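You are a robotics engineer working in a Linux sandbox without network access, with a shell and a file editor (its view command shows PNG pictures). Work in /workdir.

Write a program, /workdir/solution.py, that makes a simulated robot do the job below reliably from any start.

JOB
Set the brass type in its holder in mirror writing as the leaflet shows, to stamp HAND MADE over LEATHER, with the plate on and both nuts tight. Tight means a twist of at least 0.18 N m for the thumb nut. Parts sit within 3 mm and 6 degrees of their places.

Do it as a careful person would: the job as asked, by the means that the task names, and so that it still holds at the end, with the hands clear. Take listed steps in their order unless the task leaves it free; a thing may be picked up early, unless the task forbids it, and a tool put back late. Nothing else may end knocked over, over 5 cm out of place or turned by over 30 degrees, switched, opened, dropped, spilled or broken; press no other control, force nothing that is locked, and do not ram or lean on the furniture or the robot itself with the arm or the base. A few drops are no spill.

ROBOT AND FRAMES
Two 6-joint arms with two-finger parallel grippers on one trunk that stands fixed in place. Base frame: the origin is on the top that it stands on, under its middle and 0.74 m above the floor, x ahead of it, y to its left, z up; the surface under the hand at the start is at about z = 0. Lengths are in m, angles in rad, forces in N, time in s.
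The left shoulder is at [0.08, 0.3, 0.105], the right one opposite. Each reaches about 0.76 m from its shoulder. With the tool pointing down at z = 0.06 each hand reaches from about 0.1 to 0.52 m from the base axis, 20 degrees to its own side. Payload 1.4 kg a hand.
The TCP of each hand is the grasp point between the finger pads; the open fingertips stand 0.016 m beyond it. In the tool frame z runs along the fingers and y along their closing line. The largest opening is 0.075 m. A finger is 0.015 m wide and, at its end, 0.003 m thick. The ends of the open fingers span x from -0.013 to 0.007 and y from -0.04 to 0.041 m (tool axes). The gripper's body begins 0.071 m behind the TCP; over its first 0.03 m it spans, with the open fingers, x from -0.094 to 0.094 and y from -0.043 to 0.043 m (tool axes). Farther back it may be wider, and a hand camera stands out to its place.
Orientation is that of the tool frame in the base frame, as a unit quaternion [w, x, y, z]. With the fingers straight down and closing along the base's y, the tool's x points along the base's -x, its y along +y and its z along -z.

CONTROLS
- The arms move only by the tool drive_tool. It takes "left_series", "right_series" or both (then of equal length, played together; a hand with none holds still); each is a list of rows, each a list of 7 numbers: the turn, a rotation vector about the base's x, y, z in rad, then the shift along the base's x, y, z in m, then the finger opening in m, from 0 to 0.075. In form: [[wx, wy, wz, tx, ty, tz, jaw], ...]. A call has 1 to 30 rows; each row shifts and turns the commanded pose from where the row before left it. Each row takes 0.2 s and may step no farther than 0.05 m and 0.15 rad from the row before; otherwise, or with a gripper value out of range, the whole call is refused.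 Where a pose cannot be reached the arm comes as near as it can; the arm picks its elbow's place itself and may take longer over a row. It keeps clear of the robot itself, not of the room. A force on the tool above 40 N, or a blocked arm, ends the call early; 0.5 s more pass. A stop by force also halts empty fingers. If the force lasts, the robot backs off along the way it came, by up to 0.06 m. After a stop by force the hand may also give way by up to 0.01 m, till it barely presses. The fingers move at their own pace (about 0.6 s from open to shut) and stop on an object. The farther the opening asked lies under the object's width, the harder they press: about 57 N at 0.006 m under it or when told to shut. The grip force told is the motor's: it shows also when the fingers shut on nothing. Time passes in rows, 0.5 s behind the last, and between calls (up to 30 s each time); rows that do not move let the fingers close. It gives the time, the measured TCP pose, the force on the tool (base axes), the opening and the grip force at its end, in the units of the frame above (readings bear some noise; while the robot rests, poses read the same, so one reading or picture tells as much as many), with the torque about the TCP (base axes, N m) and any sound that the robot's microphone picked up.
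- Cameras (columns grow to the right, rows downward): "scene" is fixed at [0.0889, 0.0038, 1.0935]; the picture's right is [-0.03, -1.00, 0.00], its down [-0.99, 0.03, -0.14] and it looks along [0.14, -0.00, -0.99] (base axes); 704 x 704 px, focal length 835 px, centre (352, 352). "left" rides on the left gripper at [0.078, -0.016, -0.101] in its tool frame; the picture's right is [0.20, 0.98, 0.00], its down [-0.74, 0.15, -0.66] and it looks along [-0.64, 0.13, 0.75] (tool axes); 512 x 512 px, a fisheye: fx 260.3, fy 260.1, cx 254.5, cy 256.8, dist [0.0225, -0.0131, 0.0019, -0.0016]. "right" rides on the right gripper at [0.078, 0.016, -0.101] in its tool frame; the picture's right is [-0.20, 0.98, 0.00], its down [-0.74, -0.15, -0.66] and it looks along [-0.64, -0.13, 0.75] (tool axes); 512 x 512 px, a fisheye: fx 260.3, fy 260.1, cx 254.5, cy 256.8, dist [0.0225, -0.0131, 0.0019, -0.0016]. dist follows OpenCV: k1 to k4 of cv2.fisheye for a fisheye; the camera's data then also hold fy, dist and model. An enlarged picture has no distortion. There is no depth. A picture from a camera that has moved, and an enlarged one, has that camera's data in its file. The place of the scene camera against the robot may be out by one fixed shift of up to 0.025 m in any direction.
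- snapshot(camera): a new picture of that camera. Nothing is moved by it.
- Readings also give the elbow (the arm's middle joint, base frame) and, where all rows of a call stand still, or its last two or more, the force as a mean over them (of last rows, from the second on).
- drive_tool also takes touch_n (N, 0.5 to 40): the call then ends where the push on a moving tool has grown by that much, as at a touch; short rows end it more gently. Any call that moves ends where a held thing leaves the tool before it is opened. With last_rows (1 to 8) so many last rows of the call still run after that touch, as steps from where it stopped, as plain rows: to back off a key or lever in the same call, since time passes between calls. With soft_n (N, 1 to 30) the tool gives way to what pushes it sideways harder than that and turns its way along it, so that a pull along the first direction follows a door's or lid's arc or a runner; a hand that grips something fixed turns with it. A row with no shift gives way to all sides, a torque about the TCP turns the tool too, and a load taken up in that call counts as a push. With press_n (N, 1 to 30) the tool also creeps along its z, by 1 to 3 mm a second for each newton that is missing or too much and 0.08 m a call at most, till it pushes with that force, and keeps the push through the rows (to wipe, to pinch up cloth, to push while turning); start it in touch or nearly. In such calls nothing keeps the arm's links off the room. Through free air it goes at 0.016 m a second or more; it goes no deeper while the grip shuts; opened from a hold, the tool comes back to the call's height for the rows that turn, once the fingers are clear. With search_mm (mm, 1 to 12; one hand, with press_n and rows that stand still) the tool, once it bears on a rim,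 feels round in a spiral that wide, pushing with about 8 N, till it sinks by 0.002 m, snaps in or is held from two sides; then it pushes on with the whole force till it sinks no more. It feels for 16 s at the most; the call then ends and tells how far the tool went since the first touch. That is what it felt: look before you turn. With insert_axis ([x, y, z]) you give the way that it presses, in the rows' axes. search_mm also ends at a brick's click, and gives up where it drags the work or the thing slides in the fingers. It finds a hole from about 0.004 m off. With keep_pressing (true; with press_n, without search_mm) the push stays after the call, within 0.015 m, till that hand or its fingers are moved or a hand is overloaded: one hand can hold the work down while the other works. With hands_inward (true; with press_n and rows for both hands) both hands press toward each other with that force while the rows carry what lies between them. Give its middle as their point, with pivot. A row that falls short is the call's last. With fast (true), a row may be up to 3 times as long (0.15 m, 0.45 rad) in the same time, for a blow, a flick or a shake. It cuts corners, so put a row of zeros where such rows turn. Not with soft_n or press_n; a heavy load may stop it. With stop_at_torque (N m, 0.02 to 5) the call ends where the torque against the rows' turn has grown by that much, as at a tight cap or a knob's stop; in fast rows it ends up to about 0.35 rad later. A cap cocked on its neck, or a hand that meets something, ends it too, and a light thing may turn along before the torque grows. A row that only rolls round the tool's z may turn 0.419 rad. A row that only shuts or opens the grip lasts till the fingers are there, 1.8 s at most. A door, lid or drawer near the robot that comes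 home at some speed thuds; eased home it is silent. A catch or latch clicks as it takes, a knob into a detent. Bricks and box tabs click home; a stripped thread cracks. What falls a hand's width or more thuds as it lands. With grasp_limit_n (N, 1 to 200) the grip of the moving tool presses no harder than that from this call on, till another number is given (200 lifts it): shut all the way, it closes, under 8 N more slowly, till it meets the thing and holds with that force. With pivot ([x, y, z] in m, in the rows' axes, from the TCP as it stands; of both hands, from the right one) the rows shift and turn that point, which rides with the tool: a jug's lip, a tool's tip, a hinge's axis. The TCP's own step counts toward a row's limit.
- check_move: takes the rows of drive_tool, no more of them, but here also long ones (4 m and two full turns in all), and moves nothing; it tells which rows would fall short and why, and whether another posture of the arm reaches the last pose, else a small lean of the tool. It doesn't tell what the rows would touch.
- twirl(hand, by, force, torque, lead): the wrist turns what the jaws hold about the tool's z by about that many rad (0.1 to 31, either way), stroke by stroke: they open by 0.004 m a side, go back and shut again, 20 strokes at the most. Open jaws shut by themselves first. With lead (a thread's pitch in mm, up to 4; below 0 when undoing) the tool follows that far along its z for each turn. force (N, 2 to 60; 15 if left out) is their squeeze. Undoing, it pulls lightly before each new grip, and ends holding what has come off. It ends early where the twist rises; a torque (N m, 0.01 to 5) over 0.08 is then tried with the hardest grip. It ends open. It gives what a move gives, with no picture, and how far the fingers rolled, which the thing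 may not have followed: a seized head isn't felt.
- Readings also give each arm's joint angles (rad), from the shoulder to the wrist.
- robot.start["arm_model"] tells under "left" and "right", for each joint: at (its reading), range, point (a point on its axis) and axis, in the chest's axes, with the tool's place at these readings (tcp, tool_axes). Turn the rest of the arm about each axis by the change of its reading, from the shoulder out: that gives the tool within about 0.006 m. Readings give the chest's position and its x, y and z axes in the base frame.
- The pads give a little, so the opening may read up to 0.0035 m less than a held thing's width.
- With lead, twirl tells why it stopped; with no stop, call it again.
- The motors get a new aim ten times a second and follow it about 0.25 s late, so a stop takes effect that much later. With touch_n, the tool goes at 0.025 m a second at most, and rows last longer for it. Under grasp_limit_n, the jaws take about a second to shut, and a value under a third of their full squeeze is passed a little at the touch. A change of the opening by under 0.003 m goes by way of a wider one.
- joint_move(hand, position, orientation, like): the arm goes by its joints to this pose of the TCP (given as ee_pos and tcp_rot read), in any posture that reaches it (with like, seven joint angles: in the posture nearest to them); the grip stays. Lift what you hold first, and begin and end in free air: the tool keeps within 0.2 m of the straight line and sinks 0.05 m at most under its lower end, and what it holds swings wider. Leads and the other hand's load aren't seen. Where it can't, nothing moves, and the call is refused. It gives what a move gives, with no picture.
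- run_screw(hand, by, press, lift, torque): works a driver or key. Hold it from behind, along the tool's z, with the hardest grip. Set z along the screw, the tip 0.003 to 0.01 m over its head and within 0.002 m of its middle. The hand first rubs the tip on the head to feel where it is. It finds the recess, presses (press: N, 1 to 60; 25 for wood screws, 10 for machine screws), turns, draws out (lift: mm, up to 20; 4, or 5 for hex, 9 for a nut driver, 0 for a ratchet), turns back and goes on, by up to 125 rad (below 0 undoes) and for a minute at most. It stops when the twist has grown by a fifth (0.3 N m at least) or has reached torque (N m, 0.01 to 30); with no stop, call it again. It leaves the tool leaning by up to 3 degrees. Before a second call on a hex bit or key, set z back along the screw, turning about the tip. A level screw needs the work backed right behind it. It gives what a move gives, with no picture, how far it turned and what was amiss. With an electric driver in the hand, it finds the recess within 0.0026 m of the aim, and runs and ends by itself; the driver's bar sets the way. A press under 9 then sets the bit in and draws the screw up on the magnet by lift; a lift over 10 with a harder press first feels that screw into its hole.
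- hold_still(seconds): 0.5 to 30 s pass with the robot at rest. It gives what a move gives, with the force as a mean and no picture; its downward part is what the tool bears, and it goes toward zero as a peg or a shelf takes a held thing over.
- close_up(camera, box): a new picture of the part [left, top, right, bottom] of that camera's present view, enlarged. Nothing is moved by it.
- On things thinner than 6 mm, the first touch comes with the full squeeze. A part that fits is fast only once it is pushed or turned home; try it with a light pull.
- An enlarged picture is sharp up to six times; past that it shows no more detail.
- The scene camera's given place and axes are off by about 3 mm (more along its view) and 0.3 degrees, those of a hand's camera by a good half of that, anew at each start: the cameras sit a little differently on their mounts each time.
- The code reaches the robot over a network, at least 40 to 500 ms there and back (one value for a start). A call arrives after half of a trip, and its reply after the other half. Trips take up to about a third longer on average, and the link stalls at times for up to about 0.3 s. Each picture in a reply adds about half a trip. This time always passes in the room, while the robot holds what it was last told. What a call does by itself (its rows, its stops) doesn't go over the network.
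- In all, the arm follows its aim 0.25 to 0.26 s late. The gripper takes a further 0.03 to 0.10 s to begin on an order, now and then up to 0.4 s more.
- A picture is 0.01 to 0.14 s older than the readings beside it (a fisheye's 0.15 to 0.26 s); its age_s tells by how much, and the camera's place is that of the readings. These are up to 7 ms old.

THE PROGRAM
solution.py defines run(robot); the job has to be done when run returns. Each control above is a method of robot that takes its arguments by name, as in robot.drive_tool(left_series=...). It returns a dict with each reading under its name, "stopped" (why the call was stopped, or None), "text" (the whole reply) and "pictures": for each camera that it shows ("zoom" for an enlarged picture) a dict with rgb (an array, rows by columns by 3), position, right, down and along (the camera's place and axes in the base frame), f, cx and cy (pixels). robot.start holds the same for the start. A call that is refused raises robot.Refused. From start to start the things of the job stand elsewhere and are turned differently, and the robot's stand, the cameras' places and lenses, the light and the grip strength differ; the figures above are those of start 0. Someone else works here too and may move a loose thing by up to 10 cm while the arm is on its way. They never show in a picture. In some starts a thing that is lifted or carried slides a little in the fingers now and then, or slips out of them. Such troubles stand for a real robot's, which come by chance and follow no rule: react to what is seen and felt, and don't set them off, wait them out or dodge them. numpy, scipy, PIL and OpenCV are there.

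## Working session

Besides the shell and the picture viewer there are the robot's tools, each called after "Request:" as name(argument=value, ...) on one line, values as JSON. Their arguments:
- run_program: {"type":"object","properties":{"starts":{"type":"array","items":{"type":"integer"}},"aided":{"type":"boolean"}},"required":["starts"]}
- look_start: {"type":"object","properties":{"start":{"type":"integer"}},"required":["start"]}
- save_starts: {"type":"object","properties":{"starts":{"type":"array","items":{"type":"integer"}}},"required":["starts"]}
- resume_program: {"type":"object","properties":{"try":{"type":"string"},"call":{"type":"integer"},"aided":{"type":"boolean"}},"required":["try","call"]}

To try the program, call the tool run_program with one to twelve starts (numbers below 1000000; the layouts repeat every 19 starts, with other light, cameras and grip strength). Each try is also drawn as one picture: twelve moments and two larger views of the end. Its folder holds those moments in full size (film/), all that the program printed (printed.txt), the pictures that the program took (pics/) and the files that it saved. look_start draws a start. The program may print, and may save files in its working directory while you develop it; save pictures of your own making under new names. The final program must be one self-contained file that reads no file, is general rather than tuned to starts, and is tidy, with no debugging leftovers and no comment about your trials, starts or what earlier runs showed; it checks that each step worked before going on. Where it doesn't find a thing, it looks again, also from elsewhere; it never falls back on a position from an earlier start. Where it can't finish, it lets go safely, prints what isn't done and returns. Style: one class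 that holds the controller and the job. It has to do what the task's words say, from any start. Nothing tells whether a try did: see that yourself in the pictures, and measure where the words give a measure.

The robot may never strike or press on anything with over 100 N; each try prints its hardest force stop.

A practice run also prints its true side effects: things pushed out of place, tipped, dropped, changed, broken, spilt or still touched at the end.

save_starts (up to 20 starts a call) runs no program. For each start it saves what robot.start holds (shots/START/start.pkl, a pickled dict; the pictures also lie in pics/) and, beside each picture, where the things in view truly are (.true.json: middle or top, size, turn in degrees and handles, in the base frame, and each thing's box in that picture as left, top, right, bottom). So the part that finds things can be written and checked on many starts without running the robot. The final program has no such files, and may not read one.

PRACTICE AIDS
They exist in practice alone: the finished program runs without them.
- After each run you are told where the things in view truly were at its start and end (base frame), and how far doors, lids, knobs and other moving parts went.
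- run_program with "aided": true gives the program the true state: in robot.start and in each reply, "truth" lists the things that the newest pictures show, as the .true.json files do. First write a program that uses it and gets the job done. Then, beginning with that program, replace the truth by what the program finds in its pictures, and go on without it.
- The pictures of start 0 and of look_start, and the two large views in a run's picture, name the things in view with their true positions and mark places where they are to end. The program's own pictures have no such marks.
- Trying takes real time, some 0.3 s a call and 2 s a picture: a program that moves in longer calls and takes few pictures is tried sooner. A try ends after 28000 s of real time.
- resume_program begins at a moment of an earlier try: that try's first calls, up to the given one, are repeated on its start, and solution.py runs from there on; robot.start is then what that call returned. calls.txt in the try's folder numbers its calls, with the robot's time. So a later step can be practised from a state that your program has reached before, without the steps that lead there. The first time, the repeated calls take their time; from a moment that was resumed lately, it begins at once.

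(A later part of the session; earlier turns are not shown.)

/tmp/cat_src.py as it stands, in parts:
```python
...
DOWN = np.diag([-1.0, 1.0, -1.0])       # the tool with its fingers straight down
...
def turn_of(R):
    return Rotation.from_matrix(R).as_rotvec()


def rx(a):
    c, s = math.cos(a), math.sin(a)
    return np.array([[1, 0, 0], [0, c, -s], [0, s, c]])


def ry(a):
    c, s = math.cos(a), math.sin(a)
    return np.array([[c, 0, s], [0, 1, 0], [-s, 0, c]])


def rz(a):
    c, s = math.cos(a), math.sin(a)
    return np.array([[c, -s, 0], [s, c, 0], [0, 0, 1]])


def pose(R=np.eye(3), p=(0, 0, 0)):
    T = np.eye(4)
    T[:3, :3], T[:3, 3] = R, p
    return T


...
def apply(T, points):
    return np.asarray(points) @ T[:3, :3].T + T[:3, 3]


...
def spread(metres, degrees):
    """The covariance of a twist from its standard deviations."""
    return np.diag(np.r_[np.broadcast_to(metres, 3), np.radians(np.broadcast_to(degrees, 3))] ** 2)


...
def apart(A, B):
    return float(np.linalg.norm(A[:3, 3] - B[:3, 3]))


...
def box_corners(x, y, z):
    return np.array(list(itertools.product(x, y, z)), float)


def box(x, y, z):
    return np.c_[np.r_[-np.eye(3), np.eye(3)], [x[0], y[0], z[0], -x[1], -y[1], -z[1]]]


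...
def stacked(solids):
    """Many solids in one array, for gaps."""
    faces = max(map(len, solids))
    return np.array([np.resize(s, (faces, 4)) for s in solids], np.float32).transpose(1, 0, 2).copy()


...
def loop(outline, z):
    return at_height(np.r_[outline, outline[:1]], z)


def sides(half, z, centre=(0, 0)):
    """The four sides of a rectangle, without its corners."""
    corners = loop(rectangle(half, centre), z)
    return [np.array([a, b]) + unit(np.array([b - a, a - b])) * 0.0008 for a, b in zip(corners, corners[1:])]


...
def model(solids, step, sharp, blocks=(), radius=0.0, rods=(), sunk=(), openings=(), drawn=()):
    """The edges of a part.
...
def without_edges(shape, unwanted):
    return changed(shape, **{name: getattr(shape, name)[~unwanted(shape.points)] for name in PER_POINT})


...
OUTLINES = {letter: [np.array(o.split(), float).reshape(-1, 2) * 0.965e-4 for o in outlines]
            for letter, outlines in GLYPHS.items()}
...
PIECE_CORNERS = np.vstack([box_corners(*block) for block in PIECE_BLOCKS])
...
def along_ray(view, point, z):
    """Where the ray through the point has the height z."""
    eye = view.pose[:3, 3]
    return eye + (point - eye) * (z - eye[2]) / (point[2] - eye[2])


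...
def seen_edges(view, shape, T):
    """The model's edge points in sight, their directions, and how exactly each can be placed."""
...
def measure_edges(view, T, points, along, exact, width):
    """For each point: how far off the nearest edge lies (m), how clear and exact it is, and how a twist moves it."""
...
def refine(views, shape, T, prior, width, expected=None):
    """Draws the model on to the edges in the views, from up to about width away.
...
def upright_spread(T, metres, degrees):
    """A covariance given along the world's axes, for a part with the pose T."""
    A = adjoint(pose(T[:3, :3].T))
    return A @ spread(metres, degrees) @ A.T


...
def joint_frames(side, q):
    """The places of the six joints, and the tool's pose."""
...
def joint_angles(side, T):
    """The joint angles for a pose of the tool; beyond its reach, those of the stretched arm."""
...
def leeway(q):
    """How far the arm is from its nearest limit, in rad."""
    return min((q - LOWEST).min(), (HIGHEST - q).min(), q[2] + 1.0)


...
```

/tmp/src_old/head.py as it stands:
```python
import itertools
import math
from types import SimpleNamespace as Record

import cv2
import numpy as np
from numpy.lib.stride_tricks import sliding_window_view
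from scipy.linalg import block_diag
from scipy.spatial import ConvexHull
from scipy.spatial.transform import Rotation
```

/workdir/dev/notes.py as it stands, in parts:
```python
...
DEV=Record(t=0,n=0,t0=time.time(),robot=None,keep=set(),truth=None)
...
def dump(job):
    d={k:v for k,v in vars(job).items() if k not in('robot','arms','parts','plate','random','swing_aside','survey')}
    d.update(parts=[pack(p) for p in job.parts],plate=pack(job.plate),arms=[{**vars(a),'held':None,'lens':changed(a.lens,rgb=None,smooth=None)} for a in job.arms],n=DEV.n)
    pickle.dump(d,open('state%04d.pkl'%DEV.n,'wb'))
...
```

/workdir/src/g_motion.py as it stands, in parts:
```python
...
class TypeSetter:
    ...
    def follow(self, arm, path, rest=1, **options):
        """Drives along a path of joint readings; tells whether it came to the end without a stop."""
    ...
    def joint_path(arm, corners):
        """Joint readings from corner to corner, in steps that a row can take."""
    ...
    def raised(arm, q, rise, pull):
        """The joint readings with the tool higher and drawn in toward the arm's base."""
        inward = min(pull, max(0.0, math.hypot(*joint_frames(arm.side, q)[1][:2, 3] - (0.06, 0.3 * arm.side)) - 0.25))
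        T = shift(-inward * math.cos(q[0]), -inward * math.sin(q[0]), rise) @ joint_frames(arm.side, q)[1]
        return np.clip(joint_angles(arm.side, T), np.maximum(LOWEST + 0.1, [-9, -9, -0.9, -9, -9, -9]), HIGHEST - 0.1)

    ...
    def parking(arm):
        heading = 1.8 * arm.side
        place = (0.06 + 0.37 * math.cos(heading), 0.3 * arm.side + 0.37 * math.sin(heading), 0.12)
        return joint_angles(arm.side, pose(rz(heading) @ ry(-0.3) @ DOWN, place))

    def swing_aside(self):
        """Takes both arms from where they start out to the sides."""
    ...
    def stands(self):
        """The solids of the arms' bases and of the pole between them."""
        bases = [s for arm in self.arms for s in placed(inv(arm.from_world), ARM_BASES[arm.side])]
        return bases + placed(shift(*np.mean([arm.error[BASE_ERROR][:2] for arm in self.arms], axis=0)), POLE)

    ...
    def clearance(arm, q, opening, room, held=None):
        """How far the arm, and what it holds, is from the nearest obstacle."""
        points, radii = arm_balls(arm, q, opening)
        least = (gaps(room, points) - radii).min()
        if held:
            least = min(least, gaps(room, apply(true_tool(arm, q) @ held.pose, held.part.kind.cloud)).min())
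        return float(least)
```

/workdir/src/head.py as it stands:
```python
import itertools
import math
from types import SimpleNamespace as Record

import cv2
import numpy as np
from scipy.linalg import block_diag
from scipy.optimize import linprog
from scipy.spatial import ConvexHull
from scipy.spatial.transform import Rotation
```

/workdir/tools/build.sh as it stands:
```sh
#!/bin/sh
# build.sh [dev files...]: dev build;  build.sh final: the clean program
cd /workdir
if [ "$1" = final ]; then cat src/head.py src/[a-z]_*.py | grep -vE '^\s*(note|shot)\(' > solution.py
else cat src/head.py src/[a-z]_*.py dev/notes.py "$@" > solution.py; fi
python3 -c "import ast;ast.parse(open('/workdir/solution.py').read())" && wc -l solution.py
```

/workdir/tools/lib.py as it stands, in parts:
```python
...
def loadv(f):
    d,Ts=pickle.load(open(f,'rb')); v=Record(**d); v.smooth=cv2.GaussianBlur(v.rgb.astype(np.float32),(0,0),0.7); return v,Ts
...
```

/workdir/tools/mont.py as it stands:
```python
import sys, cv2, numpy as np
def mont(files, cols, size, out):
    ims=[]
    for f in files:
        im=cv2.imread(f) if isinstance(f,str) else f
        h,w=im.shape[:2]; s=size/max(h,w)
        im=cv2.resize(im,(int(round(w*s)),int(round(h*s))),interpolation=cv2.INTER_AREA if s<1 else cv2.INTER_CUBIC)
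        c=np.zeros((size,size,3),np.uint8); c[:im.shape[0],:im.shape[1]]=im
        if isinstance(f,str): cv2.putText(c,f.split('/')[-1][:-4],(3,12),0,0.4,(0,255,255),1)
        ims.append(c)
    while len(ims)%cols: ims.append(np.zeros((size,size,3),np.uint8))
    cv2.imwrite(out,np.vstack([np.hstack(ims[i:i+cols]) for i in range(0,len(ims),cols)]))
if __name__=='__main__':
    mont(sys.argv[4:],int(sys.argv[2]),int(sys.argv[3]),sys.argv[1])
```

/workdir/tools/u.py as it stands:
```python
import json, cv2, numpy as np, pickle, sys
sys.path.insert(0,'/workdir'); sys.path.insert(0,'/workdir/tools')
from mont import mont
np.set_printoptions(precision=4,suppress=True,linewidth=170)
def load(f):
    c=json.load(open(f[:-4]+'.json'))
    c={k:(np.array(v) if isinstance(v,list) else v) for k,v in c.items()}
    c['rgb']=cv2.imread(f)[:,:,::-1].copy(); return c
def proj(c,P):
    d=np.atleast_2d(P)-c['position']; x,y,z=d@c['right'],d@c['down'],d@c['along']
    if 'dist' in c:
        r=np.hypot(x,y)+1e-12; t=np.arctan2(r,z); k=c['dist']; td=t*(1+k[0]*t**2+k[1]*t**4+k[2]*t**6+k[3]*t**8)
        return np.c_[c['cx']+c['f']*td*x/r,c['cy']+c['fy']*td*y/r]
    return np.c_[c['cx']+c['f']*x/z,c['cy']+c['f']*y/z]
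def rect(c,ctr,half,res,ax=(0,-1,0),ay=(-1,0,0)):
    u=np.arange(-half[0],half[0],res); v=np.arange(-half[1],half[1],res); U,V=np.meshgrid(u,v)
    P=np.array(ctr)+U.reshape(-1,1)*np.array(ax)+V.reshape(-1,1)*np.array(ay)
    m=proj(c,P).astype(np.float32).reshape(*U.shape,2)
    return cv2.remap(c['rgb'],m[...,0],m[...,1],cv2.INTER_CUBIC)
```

View /tmp/m.png

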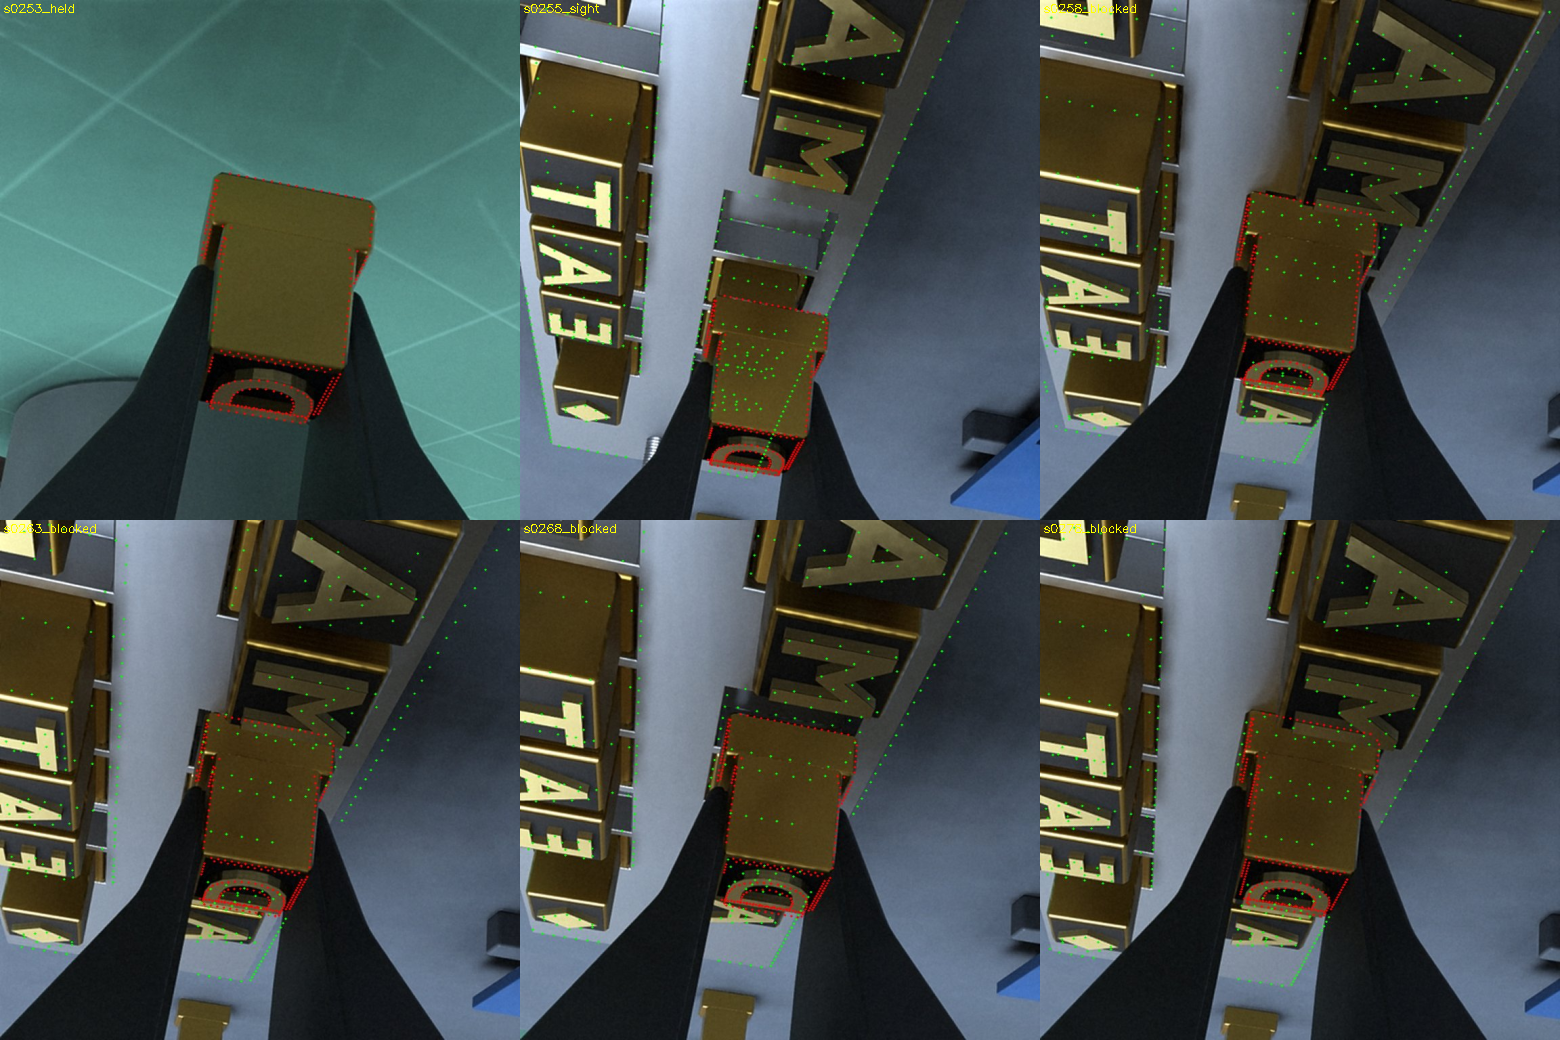

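```bash
cd /workdir && cat > tools/raw.py <<'E'
import pickle,sys
def raw(d):
    f=open(d+'/raw.pkl','rb'); R=[]
    try:
        while 1: R.append(pickle.load(f))
    except EOFError: pass
    return R
def extra(r): return ' | '.join(l for l in r['text'].split('\n') if not l.startswith(('left_','right_','time_s','chest')) and 'joints allow' not in l)
if __name__=='__main__':
    R=raw(sys.argv[1]); a,b=(int(sys.argv[2]),int(sys.argv[3])) if len(sys.argv)>2 else (0,10**9)
    for n,k,kw,r in R:
        if a<=n<=b and k=='drive_tool':
            s='left' if 'left_series' in kw else 'right'; e=extra(r)
            if len(sys.argv)>2 or e: print(n,s,len(kw[s+'_series']),r['time_s'],r[s+'_ee_pos'],r[s+'_contact_force'],r[s+'_grip_width'],e[:250])
E
python3 tools/raw.py runs/022_start0 254 280; echo; for s in 0 5 13; do python3 tools/raw.py runs/022_start$s; done
```

```text
254 left 17 553.1 [0.3192, -0.1133, 0.082] [1.5, -1.0, 0.6] 0.0151 
256 left 6 556.0 [0.3178, -0.115, 0.0659] [-0.5, -0.4, -0.9] 0.0151 
257 left 14 559.6 [0.3165, -0.1148, 0.0581] [-0.7, 1.8, 0.1] 0.0151 
259 left 6 562.1 [0.3178, -0.114, 0.0819] [0.0, 0.2, -1.1] 0.0151 
261 left 6 565.1 [0.3192, -0.115, 0.0653] [-1.5, 3.0, -2.2] 0.0151 
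262 left 14 568.7 [0.3187, -0.1161, 0.0575] [-1.3, 0.4, 0.3] 0.0151 
264 left 6 571.2 [0.3204, -0.1155, 0.0871] [0.8, 0.3, -0.2] 0.0151 
266 left 6 574.2 [0.3191, -0.1172, 0.0611] [0.7, -0.1, -0.3] 0.0151 
267 left 14 577.8 [0.3182, -0.1189, 0.0602] [0.1, 1.0, 2.9] 0.0151 
269 left 6 580.3 [0.3171, -0.1157, 0.0813] [-0.7, 1.1, -1.5] 0.0151 
271 left 6 583.2 [0.3174, -0.1137, 0.0639] [-0.3, -0.1, -0.2] 0.0151 
272 left 14 586.8 [0.319, -0.1148, 0.0593] [1.9, -1.0, -0.7] 0.0151 
274 left 6 589.2 [0.3185, -0.1123, 0.0851] [0.8, 0.1, -0.5] 0.0151 
276 left 6 592.0 [0.3202, -0.1131, 0.0666] [0.2, -0.4, -0.8] 0.0151 
277 left 14 595.7 [0.319, -0.1129, 0.0581] [-1.4, 2.0, 0.1] 0.0151 
279 left 6 598.2 [0.3194, -0.1116, 0.0874] [-0.6, 0.3, -0.6] 0.0151 
280 left 4 599.8 [0.3189, -0.1103, 0.1206] [0.0, 1.3, -0.2] 0.0151 

456 left 8 1133.3 [0.1726, -0.1749, 0.059] [-0.2, -1.0, 0.4] 0.027 left hand out of reach, approached as far as the arm can: row 5 (row 5: the arm would meet the robot's body; short by 0.009 m and 0.0 rad)
457 left 12 1134.3 [0.1726, -0.1748, 0.0589] [-0.1, -0.6, 0.8] 0.027 left hand out of reach, approached as far as the arm can: row 1 (row 1: the arm would meet the robot's body; short by 0.003 m and 0.0 rad)
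458 left 12 1136.2 [0.1726, -0.1748, 0.0588] [-0.7, 0.3, -0.1] 0.027 left hand out of reach, approached as far as the arm can: row 5 (row 5: the arm would meet the robot's body; short by 0.003 m and 0.0 rad)
512 left 8 1407.9 [0.1724, -0.1753, 0.058] [-0.3, -0.5, 1.7] 0.0266 left hand out of reach, approached as far as the arm can: row 5 (row 5: the arm would meet the robot's body; short by 0.011 m and 0.0 rad)
513 left 12 1409.7 [0.1724, -0.1753, 0.058] [-0.6, -3.0, 2.1] 0.0266 left hand out of reach, approached as far as the arm can: row 5 (row 5: the arm would meet the robot's body; short by 0.003 m and 0.0 rad)
514 left 12 1412.1 [0.1724, -0.1753, 0.058] [0.0, -2.3, 2.6] 0.0266 left hand out of reach, approached as far as the arm can: row 8 (row 8: the arm would meet the robot's body; short by 0.003 m and 0.0 rad)
532 left 7 1475.4 [0.1687, -0.1768, 0.0409] [-0.3, 3.1, -0.4] 0.0266 left hand out of reach, approached as far as the arm can: row 6 (row 6: the arm would meet the robot's body; short by 0.01 m and 0.0 rad)
152 right 4 333.8 [0.439, -0.3432, 0.0802] [0.6, -0.6, -0.5] 0.0 stopped in row 1 (right hand): the held thing left the tool; the commanded pose is now the measured one
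231 right 18 512.8 [0.4247, -0.2595, 0.0886] [-1.5, 0.5, -0.7] 0.0 stopped in row 14 (right hand): the held thing left the tool; the commanded pose is now the measured one
361 right 22 803.0 [0.4603, -0.3337, 0.1044] [-0.2, -0.8, 0.2] 0.0 stopped in row 1 (right hand): the held thing left the tool; the commanded pose is now the measured one
```

```bash
cd /workdir && awk '$1>=345 && $1<=404' runs/022_start5/log.txt | cut -c1-150 | grep -v travel; python3 tools/mont.py /tmp/m.png 3 500 runs/022_start0/s0299_rel.jpg runs/022_start0/s0314_sweep.jpg runs/022_start0/s0330_sweep.jpg $(ls runs/022_start5/s03[5-9]*_held.jpg runs/022_start5/s04*_held.jpg | head -3)
```

```text
346 760/1280 same 0.90 of 0.89 [ 0.03  0.01 -0.02 -0.02 -0.01 -0.04]
346 760/1280 holder share 0.81 345 [ 0.9   1.23 -0.19 -0.22 -0.15 -0.23]
347 763/1284 over [-1.2 -0.2 11.7  0.1 -0.   0.2] (-1, 1) 0.0029
348 766/1291 eased [-2.8  0.7  1.8  0.3  0.8  0.2]
351 770/1298 holder share 0.82 396 [-0.02 -0.09  0.52  0.08  0.16  0.05]
351 770/1298 seated A share 0.94 [-0.    0.24  0.   -0.45  0.69 -0.33] 0.97 A 0.97
351 770/1301 take piece right moves 3 cost 4.76 [ 0.428 -0.257  0.021] tool pitch 7 side 1 head 151
353 778/1311 relocate None None score 0.82 [   0.4    0.6   -1.3   -1.   119.9 -133.8] 
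353 778/1311 above -1.6 moved [-0.  -0.2  2.3]
353 778/1319 take piece right moves 3 cost 4.64 [ 0.472 -0.318  0.02 ] tool pitch 14 side -0 head -159
355 790/1332 relocate None None score 0.91 [-1.6 -2.7  1.8  0.6  0.3  0.3] 
355 790/1332 above 1.5 moved [ 3.8 -1.7  0.1]
356 796/1340 down off [ 0.7 -0.3  0.  -0.2  0.2 -0.1]
357 798/1343 width 15.1 of 15.9
359 800/1348 held near 0.80
359 800/1348 held share 0.94 n 94 [ 1.03 -0.65 -4.68  0.03 41.4   0.01] y -0.65
359 800/1348 TROUBLE there is no place for a piece as it is held
360 802/1351 slip right joints allow a turn about the tool's z of: [2.618, -1.571] [ 0.476 -0.32   0.108]
360 802/1351 TROUBLE a part slipped out of the fingers
361 803/1352 stopped stopped in row 1 (right hand): the held thing left the tool; the commanded pose is now the measured one [-0.2, -0.8, 0.2]
361 803/1352 TROUBLE the hand did not get where it was sent
373 808/1384 plate 0.99 [ 0.45  -0.032  0.025]
373 808/1417 holder [0.72, 0.92, 0.48, 0.53, 0.44, 0.48, 0.42, 0.45, 0.45, 0.43, 0.35, 0.38, 0.35, 0.39, 0.29, 0.27]
373 808/1436 survey [] [('B', [0.35, -0.361, 0.025]), ('piece', [0.49, -0.357, 0.021]), ('piece', [0.428, -0.257, 0.021]), ('F', [0.35, -0.264, 0.025]
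373 808/1438 take piece right moves 3 cost 5.73 [ 0.49  -0.357  0.021] tool pitch 7 side -0 head 122
375 848/1469 relocate None None score 0.94 [-0.   2.3  2.3  0.5 -0.3  0. ] 
375 848/1469 above 2.0 moved [ 1.8 -3.4  0. ]
376 854/1476 down off [ 0.5 -0.3 -0.9 -0.2 -0.2  0.2]
377 856/1479 width 15.1 of 15.9
379 858/1484 held near 0.72
379 858/1484 held share 0.92 n 154 [-1.01  3.54 -2.31 -0.24 -0.39  0.26] y -1.01
379 858/1484 TROUBLE there is no place for a piece as it is held
396 872/1525 plate 0.99 [ 0.45  -0.032  0.025]
396 872/1553 holder [0.73, 0.92, 0.48, 0.52, 0.42, 0.47, 0.43, 0.45, 0.45, 0.42, 0.35, 0.37, 0.35, 0.38, 0.28, 0.28]
396 872/1570 survey [] [('B', [0.35, -0.361, 0.025]), ('piece', [0.489, -0.358, 0.021]), ('piece', [0.428, -0.257, 0.021]), ('F', [0.35, -0.264, 0.025
396 872/1572 take piece right moves 3 cost 5.91 [ 0.489 -0.358  0.021] tool pitch 7 side 0 head 120
398 912/1601 relocate None None score 0.96 [0.8 2.5 1.9 0.1 0.1 0. ] 
398 912/1601 above 2.0 moved [ 2.3 -2.7  0.2]
399 917/1607 home in [-0.6 -1.3 -3.3 -0.4 -0.2  0.1]
400 918/1608 down off [ 1.6 -0.1 -0.2  0.  -0.1 -0.1]
401 920/1611 width 15.1 of 15.9
403 922/1616 held near 0.73
403 922/1616 held share 0.95 n 154 [-1.1   2.62 -2.61 -0.54 -0.27  0.27] y -1.10
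403 922/1616 TROUBLE there is no place for a piece as it is held
```

View /tmp/m.png

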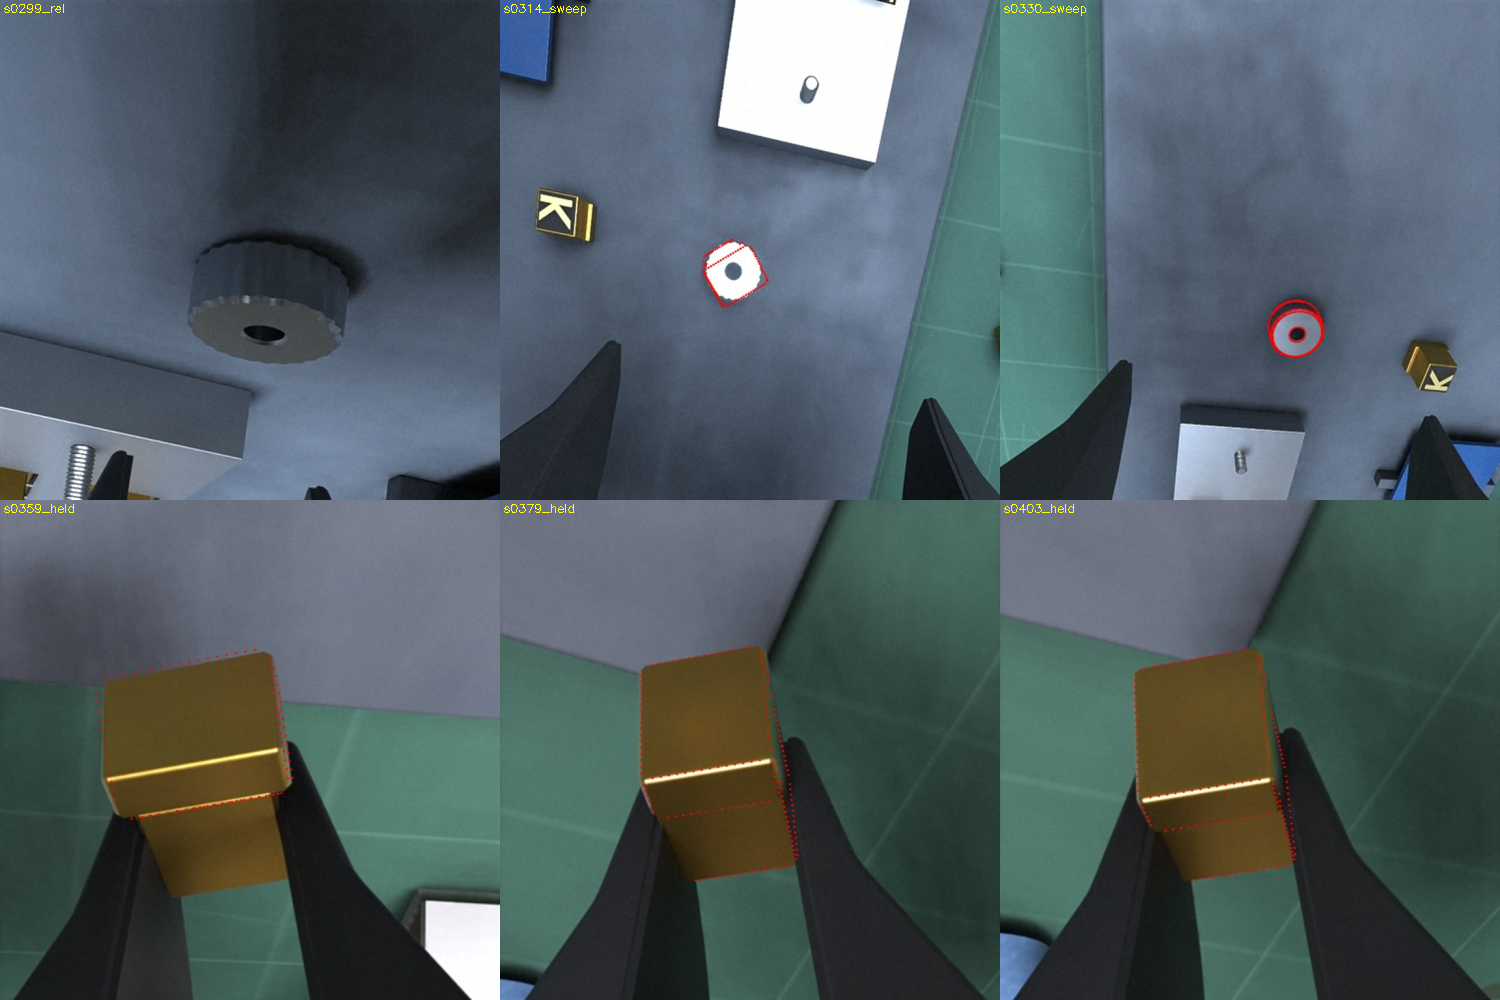

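```bash
cd /workdir && for s in 022_start0 022_start5 016_start*; do d=runs/$s; [ -d $d ] || continue; echo $s; grep -E " (relocate|above)" $d/log.txt | awk '/relocate/{l=$5} /above/{printf "%s:%s ", l, $4}'; echo; grep -E " held share" $d/log.txt | sed -E 's/.*held share //' | cut -c1-80 | head -40; done; ls -d runs/016*; python3 -c "
import json;d=json.load(open('/workdir/shots/0/pics/000_scene.true.json'));print(str(d)[:900])"
```

```text
022_start0
T:2.1 E:3.3 M:2.6 E:2.1 A:3.6 A:3.7 N:2.1 E:3.6 *:3.4 *:3.8 D:2.9 A:2.5 R:2.5 D:3.0 D:3.8 D:0.8 None:1.4 None:1.0 None:-0.6 L:1.4 L:2.3 None:0.7 None:1.0 H:-0.7 H:3.0 H:-1.2 
0.88 n 221 [-0.48 -0.1   0.53  0.06 -0.3   0.06] y 0.10
0.84 n 221 [-0.3  -0.23  0.5   0.01 -0.12 -0.  ] y 0.23
0.90 n 241 [ 1.78 -0.76  2.55  0.29  1.74  0.36] y 0.76
0.90 n 215 [-0.9  -0.24  1.35  0.05  0.26 -0.  ] y 0.24
0.87 n 226 [-0.5  -1.7   2.26  0.81 -0.31 -0.2 ] y 0.50
0.93 n 213 [ 2.13 -0.53  3.86  0.11  0.08  0.22] y 0.53
0.92 n 231 [-0.22 -0.21  0.3  -0.04 -0.12  0.04] y 0.21
0.99 n 218 [-0.33  0.78  4.82  0.08 -0.56 -0.08] y 0.78
0.83 n 209 [-0.13  1.63  2.26 -0.2   0.03  0.02] y 0.13
0.94 n 206 [-0.32  0.1   0.74 -0.11 -0.18 -0.02] y -0.10
0.85 n 240 [ 0.86  0.02  1.12  0.07 -0.06 -0.  ] y 0.02
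0.89 n 222 [ 0.84 -0.07  1.08  0.08  0.05 -0.01] y -0.07
0.91 n 251 [-2.08 -0.19  1.03 -0.17  0.57  0.27] y -0.19
0.90 n 229 [-0.58  0.1   0.54  0.08  0.2   0.12] y -0.10
0.91 n 252 [-1.8  -0.07  1.13  0.33  1.15  0.34] y -0.07
0.99 n 128 [-2.53  0.93 -3.42  0.38  0.4   0.07] y 0.93
0.96 n 93 [-0.    0.15  0.11 -0.04  0.    0.  ] y 0.15
0.95 n 229 [ 0.26 -0.17  0.49 -0.08  0.06  0.08] y -0.17
0.99 n 147 [-6.03  2.19  0.04 -0.56  0.22  0.74] y -0.04
022_start5
A:2.3 E:1.6 D:1.8 *:2.0 *:1.8 H:4.2 R:0.3 L:2.2 E:2.9 A:3.3 N:3.1 None:-0.8 D:1.8 D:2.1 D:3.1 D:1.2 H:2.3 T:1.5 E:3.2 E:2.7 E:1.7 M:2.2 M:1.7 M:1.7 None:-0.8 A:-1.2 A:3.2 A:2.6 A:3.4 None:-1.6 None:1.5 None:2.0 None:2.0 None:2.0 
0.89 n 253 [-0.69  0.91  0.84  0.01  0.28 -0.04] y -0.91
0.90 n 249 [-0.8   0.88  1.28 -0.02  0.11 -0.03] y -0.88
0.88 n 257 [-0.96  0.93  1.44  0.15  0.22  0.01] y -0.93
0.94 n 199 [-0.75  1.01  1.3  -0.11  0.01 -0.05] y -1.01
0.84 n 228 [-0.99 -0.62  0.93 -0.18 -0.05 -0.08] y -0.99
0.84 n 245 [-1.33  1.22  1.7   0.1   0.07  0.  ] y -1.22
0.95 n 253 [-0.76  1.04  0.9   0.08  0.13  0.05] y -1.04
0.84 n 225 [-1.37  1.1   1.11  0.05 -0.14 -0.07] y -1.10
0.89 n 227 [-0.73  0.32  1.9   0.69 -0.2   0.24] y 0.32
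0.90 n 251 [ 1.17 -0.03  3.19  0.14  2.61  0.37] y 0.03
0.97 n 255 [-1.9  -0.07  3.38 -0.46 -1.03  0.04] y -0.07
0.87 n 230 [-0.04  0.33  0.35  0.05  0.21  0.04] y 0.33
0.96 n 261 [ 4.33  0.85  3.15 -0.56  1.31 -0.47] y -0.85
0.97 n 231 [-0.45  1.05  0.63 -0.04 -0.18 -0.07] y -1.05
0.84 n 249 [ 0.67 -1.08  0.9   0.01  0.25 -0.06] y -1.08
0.90 n 250 [-0.93  0.92  0.99 -0.05 -0.12 -0.17] y -0.92
0.90 n 253 [-1.09 -0.36  0.65 -0.04 -0.04 -0.02] y -1.09
0.82 n 275 [-0.28  1.17  0.76  0.16 -0.41  0.05] y -1.17
0.83 n 154 [-1.25  0.63  0.4   0.01 -0.04  0.03] y -1.25
0.86 n 211 [ 1.33  1.04 -0.05 -0.16 -0.01  0.01] y -1.33
0.89 n 244 [-0.35  1.11  0.91  0.05 -0.12 -0.09] y -1.11
0.94 n 94 [ 1.03 -0.65 -4.68  0.03 41.4   0.01] y -0.65
0.92 n 154 [-1.01  3.54 -2.31 -0.24 -0.39  0.26] y -1.01
0.95 n 154 [-1.1   2.62 -2.61 -0.54 -0.27  0.27] y -1.10
0.95 n 154 [-1.17  2.95 -2.56 -0.38  0.    0.04] y -1.17
runs/016_start0
runs/016_start2
runs/016_start4
{'time_s': 0.0, 'things': [{'name': 'type holder', 'centre': [0.305, -0.095, 0.027], 'size': [0.28, 0.066, 0.03], 'yaw': -90.0, 'tilt': 0, 'foot_top_z': [0.012, 0.042], 'box': [321, 278, 541, 338]}, {'name': 'letter h type', 'centre': [0.206, -0.302, 0.009], 'size': [0.016, 0.02, 0.025], 'yaw': -84.0, 'tilt': 97, 'foot_top_z': [-0.002, 0.021], 'box': [583, 368, 602, 389]}, {'name': 'letter a type', 'centre': [0.423, -0.41, 0.025], 'size': [0.016, 0.02, 0.025], 'yaw': 125.0, 'tilt': 0, 'foot_top_z': [0.012, 0.037], 'box': [653, 204, 664, 222]}, {'name': 'letter n type', 'centre': [0.219, -0.185, 0.013], 'size': [0.016, 0.02, 0.025], 'yaw': -98.0, 'tilt': 0, 'foot_top_z': [0.0, 0.025], 'box': [494, 364, 510, 381]}, {'name': 'letter d type', 'centre': [0.189, 0.197, 0.013], 'size': [0.016, 0.02, 0.025], 'yaw': 55.0, 'tilt': 0, 'foot_top_z':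 [0.0, 0.025], 'box': [197, 397, 218, 416]}, {'namebash: [: too many arguments
```

```bash
cd /workdir && cat > /tmp/tune.py <<'E'
exec(open('/workdir/tools/lib.py').read())
import re
V=[]
for d in ('022_start0','022_start5'):
    L=open('runs/%s/log.txt'%d).read().split('\n')
    for f in sorted(glob.glob('runs/%s/v*_rel.pkl'%d)):
        n=int(f.split('/v')[1][:4]); l=[x for x in L if x.startswith('%d '%n) and ' relocate ' in x]
        v,Ts=loadv(f)
        if not Ts or not l: continue
        w=l[0].split(); letter=None if w[4]=='None' else w[4]
        if float(w[6])<0.85: continue
        T=Ts[0]; low=apply(T,PIECE_CORNERS)[:,2].min(); floor=min((0,0.012),key=lambda f:abs(low-0.002-f))
        V.append(('rel',v,T,letter,floor))
    for f in sorted(glob.glob('runs/%s/v*_held.pkl'%d))[::2]:
        n=int(f.split('/v')[1][:4]); l=[x for x in L if x.startswith('%d '%n) and ' held letter' in x]
        if n==359: continue
        v,Ts=loadv(f); V.append(('held',v,Ts[0],l[0].split()[5] if l and float(l[0].split()[6])>.7 else None,None))
print(len(V))
P0=dict(fx=7.75,fy=9.7,bx=7.8,by=7.8,z1=-4.8,z2=11.24,dark=7.1,face=12.8,g=.965,r=.62)
def build(P):
    p={k:v/1e3 for k,v in P.items()}
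    B=[((-p['fx'],p['fx']),(-p['fy'],p['fy']),(-0.0125,p['z1'])),((-p['bx'],p['bx']),(-p['by'],p['by']),(p['z1'],p['z2']))]
    O={l:[o/.965*P['g'] for o in os_] for l,os_ in OUTLINES.items()}
    return {l:without_edges(model([box(*b) for b in B],0.001,[],B,p['r'],drawn=sides((p['dark'],)*2,p['z2'])+[loop(o,p['face']) for o in os_]),lambda q:(abs(q[:,2]-p['z1'])<0.0005)&(abs(q[:,1])<0.007)&(abs(q[:,0])>0.007)) for l,os_ in {**O,None:[]}.items()},np.vstack([box_corners(*b) for b in B])
cur=[x[2] for x in V]
def score(P,keep=False,tight=True):
    S,C=build(P); tot=[]; ab=[]
    for i,(k,v,T,l,floor) in enumerate(V):
        T=cur[i]
        if k=='rel' and tight:
            a=apply(T,C)[:,2].min()-floor; E=pose(T[:3,:3],along_ray(v,T[:3,3],T[2,3]-a))
            f=refine([v],S[l],E,upright_spread(E,(0.004,0.004,0.00002),(1,1,3)),0.0005,E)
        else: f=refine([v],S[l],T,spread(0.005,3),0.0005)
        o,c,e,J=measure_edges(v,f.pose,*seen_edges(v,S[l],f.pose),0.0002)
        tot.append((np.minimum(c/.3,1)*np.exp(-(o/0.0002)**2)*(e>.5)).sum()/max(1,(e>.5).sum()))
        if k=='rel': ab.append(apply(f.pose,C)[:,2].min()-floor)
        if keep: cur[i]=f.pose
    return np.mean(tot),np.array(ab)*1e3
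if __name__=='__main__':
    t=time.time(); s,ab=score(P0,False,False); print(s,ab.mean(),ab.std(),time.time()-t)
    P={k:v*1.023 for k,v in P0.items()}; P['z1']=-4.6; P['z2']=11.8; P['face']=13.35
    for _ in range(2): s,ab=score(P,True); print(s)
    for rnd,st in enumerate((1,1,.6,.6)):
        for k in P:
            h=st*(0.012 if k=='g' else 0.12); a,b=(score({**P,k:P[k]+d})[0] for d in (-h,h))
            cv=a+b-2*s; d=np.clip(-h*(b-a)/(2*cv),-1.5*h,1.5*h) if cv<0 else h*np.sign(b-a)
            P[k]+=d; s=score(P,True)[0]
        print(round(s,4),{k:round(float(v),3) for k,v in P.items()},flush=True)
    s,ab=score(P,False,False); print(s,ab.mean(),ab.std(),ab.round(1))
E
timeout 560 python3 /tmp/tune.py
```

```text
83
0.799816767020594 2.3401641917313176 1.105280617773879 1.5425746440887451
0.7599159927020198
0.7612550889513858
0.799 {'fx': 7.808, 'fy': 9.816, 'bx': 7.859, 'by': 7.881, 'z1': -4.72, 'z2': 11.65, 'dark': 7.294, 'face': 13.28, 'g': 0.985, 'r': 0.648}
0.8057 {'fx': 7.849, 'fy': 9.785, 'bx': 7.718, 'by': 7.925, 'z1': -4.815, 'z2': 11.693, 'dark': 7.301, 'face': 13.3, 'g': 0.984, 'r': 0.645}
0.8043 {'fx': 7.94, 'fy': 9.748, 'bx': 7.714, 'by': 7.897, 'z1': -4.804, 'z2': 11.685, 'dark': 7.273, 'face': 13.304, 'g': 0.982, 'r': 0.648}
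0.8069 {'fx': 7.832, 'fy': 9.82, 'bx': 7.758, 'by': 7.881, 'z1': -4.818, 'z2': 11.689, 'dark': 7.291, 'face': 13.313, 'g': 0.983, 'r': 0.637}
0.8227664155691821 0.15659225463080742 0.8502945490543781 [-0.5  0.8 -0.6 -0.   0.6  0.5 -1.5 -0.1  0.5  1.1 -0.1 -0.1 -0.4 -0.2  0.8  0.3  0.3 -0.5 -1.7 -0.1  0.2 -0.1 -0.1  2.   1.4  1.6 -0.1 -0.4 -0.5 -0.1 -0.   0.5  0.2
 -0.8  0.2  1.   0.8  0.1  0.2  0.2 -0.1  0.8  0.3  0.9  0.2 -1.4 -0.3 -0.  -0.2  0.   2.1 -2.2 -0.3  0.   2.   2.1 -0.2]
```

```bash
cd /workdir && python3 - <<'E'
exec(open('/workdir/tools/ed.py').read())
import inspect
print(open('/workdir/tools/ed.py').read())
E
cat > dev/x.py <<'E'
def main(job):
    job.swing_aside()
    rng=np.random.default_rng(int(job.robot.start['left_ee_pos'][2]*1e6)+int(job.robot.start['right_ee_pos'][2]*1e5))
    room=stacked(job.stands()); out=[]
    for arm in job.arms:
        mid=joint_angles(arm.side,pose(DOWN,(0.36,0.2*arm.side,0.2)))
        job.follow(arm,job.joint_path(arm,[arm.q,mid])); n=0
        while n<350:
            p=(rng.uniform(0,.4),rng.uniform(-.45,.45),rng.choice([.02,.03,.06,.12]))
            T=pose(rz(rng.uniform(-np.pi,np.pi))@ry(rng.uniform(-.9,.9))@rx(rng.normal()*.15)@DOWN,p)
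            q=joint_angles(arm.side,T)
            if leeway(q)<0.05 or apart(joint_frames(arm.side,q)[1],T)>1e-4: continue
            c=job.clearance(arm,q,0.03,room)
            if c<-0.025 or c>0.055 and rng.random()>0.03: continue
            hi=job.raised(arm,q,0.1,0.0)
            qs=list(np.linspace(arm.q,hi,8))+list(np.linspace(hi,q,4)[1:])
            P=[joint_frames(arm.side,x)[1] for x in qs]
            rows=[np.r_[turn_of(B[:3,:3]@A[:3,:3].T),B[:3,3]-A[:3,3],0.03].tolist() for A,B in zip(P,P[1:])]
            try: t=job.robot.r.check_move(**{arm.name+'_series':rows})['text']
            except job.robot.Refused as e: t='REFUSED '+str(e)
            out.append((arm.side,q,c,t)); n+=1
            if n%25==0: pickle.dump(out,open('map.pkl','wb'))
            if time.time()-DEV.t0>(450 if arm.side==1 else 900): break
        job.follow(arm,job.joint_path(arm,[arm.q,job.parking(arm)]))
    pickle.dump(out,open('map.pkl','wb'))
E
sh tools/build.sh dev/x.py
```

```text
import os; os.chdir('/workdir')
def sub(f,*pairs):
    s=open(f).read()
    for a,b in zip(pairs[::2],pairs[1::2]):
        assert a in s,(f,a); s=s.replace(a,b)
    open(f,'w').write(s)
def between(f,a,b,new):
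    s=open(f).read(); i=s.index(a); j=s.index(b,i) if b else len(s); open(f,'w').write(s[:i]+new+s[j:])

2128 solution.py
```

Request:
run_program(starts=[0,1])

```text
start 0: the program ran to its end; ended at 113 s after 353 calls; force stops 0; side effects: none; picture: runs/023_start0/film.png
truly, at the start (base frame, m): type holder middle [0.305, -0.095, 0.027], turned -90.0 degrees; letter h type middle [0.206, -0.302, 0.009], turned -84.0 degrees; letter a type middle [0.423, -0.41, 0.025], turned 125.0 degrees; letter n type middle [0.219, -0.185, 0.013], turned -98.0 degrees; letter d type middle [0.189, 0.197, 0.013], turned 55.0 degrees; letter m type middle [0.208, -0.219, 0.013], turned -113.0 degrees; letter a type middle [0.375, 0.244, 0.025], turned 95.0 degrees; letter d type middle [0.293, 0.236, 0.025], turned 101.0 degrees; letter e type middle [0.372, 0.019, 0.025], turned -70.0 degrees; diamond type middle [0.502, 0.209, 0.013], turned 98.0 degrees; letter l type middle [0.518, -0.022, 0.008], turned -137.0 degrees; letter e type middle [0.2, -0.34, 0.013], turned -3.0 degrees; letter a type middle [0.183, 0.001, 0.013], turned -1.0 degrees; letter t type middle [0.369, -0.03, 0.025], turned -155.0 degrees; letter e type middle [0.373, -0.071, 0.025], turned -125.0 degrees; letter r type middle [0.498, 0.142, 0.013], turned -67.0 degrees
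truly, at the end (base frame, m): type holder middle [0.305, -0.095, 0.027], turned -90.0 degrees; letter h type middle [0.206, -0.302, 0.009], turned -84.0 degrees; letter a type middle [0.423, -0.41, 0.025], turned 125.0 degrees; letter n type middle [0.219, -0.185, 0.013], turned -98.0 degrees; letter d type middle [0.189, 0.197, 0.013], turned 55.0 degrees; letter m type middle [0.208, -0.219, 0.013], turned -113.0 degrees; letter a type middle [0.375, 0.244, 0.025], turned 95.0 degrees; letter d type middle [0.293, 0.236, 0.025], turned 101.0 degrees; letter e type middle [0.372, 0.019, 0.025], turned -70.0 degrees; diamond type middle [0.502, 0.209, 0.013], turned 98.0 degrees; letter l type middle [0.518, -0.022, 0.008], turned -137.0 degrees; letter e type middle [0.2, -0.34, 0.013], turned -3.0 degrees; letter a type middle [0.183, 0.001, 0.013], turned -1.0 degrees; letter t type middle [0.369, -0.03, 0.025], turned -155.0 degrees; letter h type middle [0.513, -0.407, 0.008], turned -61.0 degrees; letter e type middle [0.373, -0.071, 0.025], turned -125.0 degrees
CRASH ow
    reply = self.take_readings(self.robot.drive_tool(**{arm.name + "_series": rows[first:first + 30]}, **options))
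                               ~~~~~~~~~~~~~~~~~~~~~^^^^^^^^^^^^^^^^^^^^^^^^^^^^^^^^^^^^^^^^^^^^^^^^^^^^^^^^^^^^^
  File "solution.py", line 2075, in f
    r=getattr(s.r,k)(**kw); DEV.n+=1; DEV.t=r.get('time_s',DEV.t); DEV.last=r
           ~~~~~~~~~~~~^^
Refused: row 1 steps farther than a row can; nothing moved

start 1: the program ran to its end; ended at 112 s after 353 calls; force stops 0; side effects: none; picture: runs/023_start1/film.png
truly, at the start (base frame, m): type holder middle [0.255, 0.055, 0.027], turned -90.0 degrees; letter h type middle [0.356, -0.11, 0.025], turned 149.0 degrees; letter a type middle [0.355, -0.277, 0.025], turned 28.0 degrees; letter n type middle [0.47, 0.367, 0.008], turned 13.0 degrees; letter d type middle [0.262, 0.229, 0.025], turned 63.0 degrees; letter m type middle [0.313, 0.441, 0.013], turned 59.0 degrees; letter a type middle [0.39, 0.308, 0.025], turned -96.0 degrees; letter d type middle [0.378, 0.439, 0.009], turned 38.0 degrees; letter e type middle [0.152, 0.095, 0.009], turned 75.0 degrees; diamond type middle [0.456, 0.184, 0.013], turned -78.0 degrees; letter l type middle [0.447, -0.098, 0.013], turned -153.0 degrees; letter e type middle [0.16, 0.007, 0.008], turned -162.0 degrees; letter a type middle [0.221, -0.189, 0.025], turned -168.0 degrees; letter t type middle [0.212, -0.222, 0.025], turned -99.0 degrees; letter h type middle [0.159, -0.051, 0.008], turned 145.0 degrees; letter e type middle [0.463, -0.24, 0.013], turned -153.0 degrees
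truly, at the end (base frame, m): type holder middle [0.255, 0.055, 0.027], turned -90.0 degrees; letter h type middle [0.356, -0.11, 0.025], turned 149.0 degrees; letter a type middle [0.355, -0.277, 0.025], turned 28.0 degrees; letter n type middle [0.47, 0.367, 0.008], turned 13.0 degrees; letter d type middle [0.262, 0.229, 0.025], turned 63.0 degrees; letter m type middle [0.313, 0.441, 0.013], turned 59.0 degrees; letter a type middle [0.39, 0.308, 0.025], turned -96.0 degrees; letter d type middle [0.378, 0.439, 0.009], turned 38.0 degrees; letter e type middle [0.152, 0.095, 0.009], turned 75.0 degrees; diamond type middle [0.456, 0.184, 0.013], turned -78.0 degrees; letter l type middle [0.447, -0.098, 0.013], turned -153.0 degrees; letter e type middle [0.16, 0.007, 0.008], turned -162.0 degrees; letter a type middle [0.221, -0.189, 0.025], turned -168.0 degrees; letter t type middle [0.212, -0.222, 0.025], turned -99.0 degrees; letter h type middle [0.159, -0.051, 0.008], turned 145.0 degrees; letter e type middle [0.463, -0.24, 0.013], turned -153.0 degrees
CRASH ow
    reply = self.take_readings(self.robot.drive_tool(**{arm.name + "_series": rows[first:first + 30]}, **options))
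                               ~~~~~~~~~~~~~~~~~~~~~^^^^^^^^^^^^^^^^^^^^^^^^^^^^^^^^^^^^^^^^^^^^^^^^^^^^^^^^^^^^^
  File "solution.py", line 2075, in f
    r=getattr(s.r,k)(**kw); DEV.n+=1; DEV.t=r.get('time_s',DEV.t); DEV.last=r
           ~~~~~~~~~~~~^^
Refused: row 1 steps farther than a row can; nothing moved
```

```bash
cd /workdir && cat > /tmp/map.py <<'E'
exec(open('/workdir/tools/lib.py').read())
import re,collections
D=[x for s in (0,1) for x in pickle.load(open('runs/023_start%d/map.pkl'%s,'rb'))]
if __name__=='__main__':
    print(len(D)); k=0
    for s,q,c,t in D:
        if 'body' in t and k<3: print(round(c,3),t[:700]); print(); k+=1
    print(collections.Counter(re.sub(r'[-\d.]+','#',m) for s,q,c,t in D for m in re.findall(r'row \d+[^;\n]*',t)).most_common(8))
E
python3 /tmp/map.py
```

```text
700
0.009 left hand would fall short: row 9, 10 (row 9: the arm would meet the robot's body; short by 0.008 m and 0.0 rad; no clear posture reaches the last pose from here; it does with the tool turned by [-0.035, 0.262, 0.0] rad about the base axes)

0.02 left hand would fall short: row 10 (row 10: the arm would meet the robot's body; short by 0.004 m and 0.017 rad; no clear posture reaches the last pose from here; it does with the tool turned by [-0.105, 0.192, 0.14] rad about the base axes)

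-0.0 left hand would fall short: row 7, 8, 9, 10 (row 7: the arm would meet the robot's body; short by 0.044 m and 0.314 rad; no clear posture reaches the last pose from here; it does with the tool turned by [-0.244, -0.087, 0.035] rad about the base axes)

[("row #, # (row #: the arm would meet the robot's body", 94), ("row # (row #: the arm would meet the robot's body", 86), ("row #, #, # (row #: the arm would meet the robot's body", 38), ("row #, #, #, # (row #: the arm would meet the robot's body", 29), ("row #, #, #, #, # (row #: the arm would meet the robot's body", 8), ("row #, #, #, #, #, # (row #: the arm would meet the robot's body", 1), ('row # (row #: the arm would meet the other arm', 1)]
```

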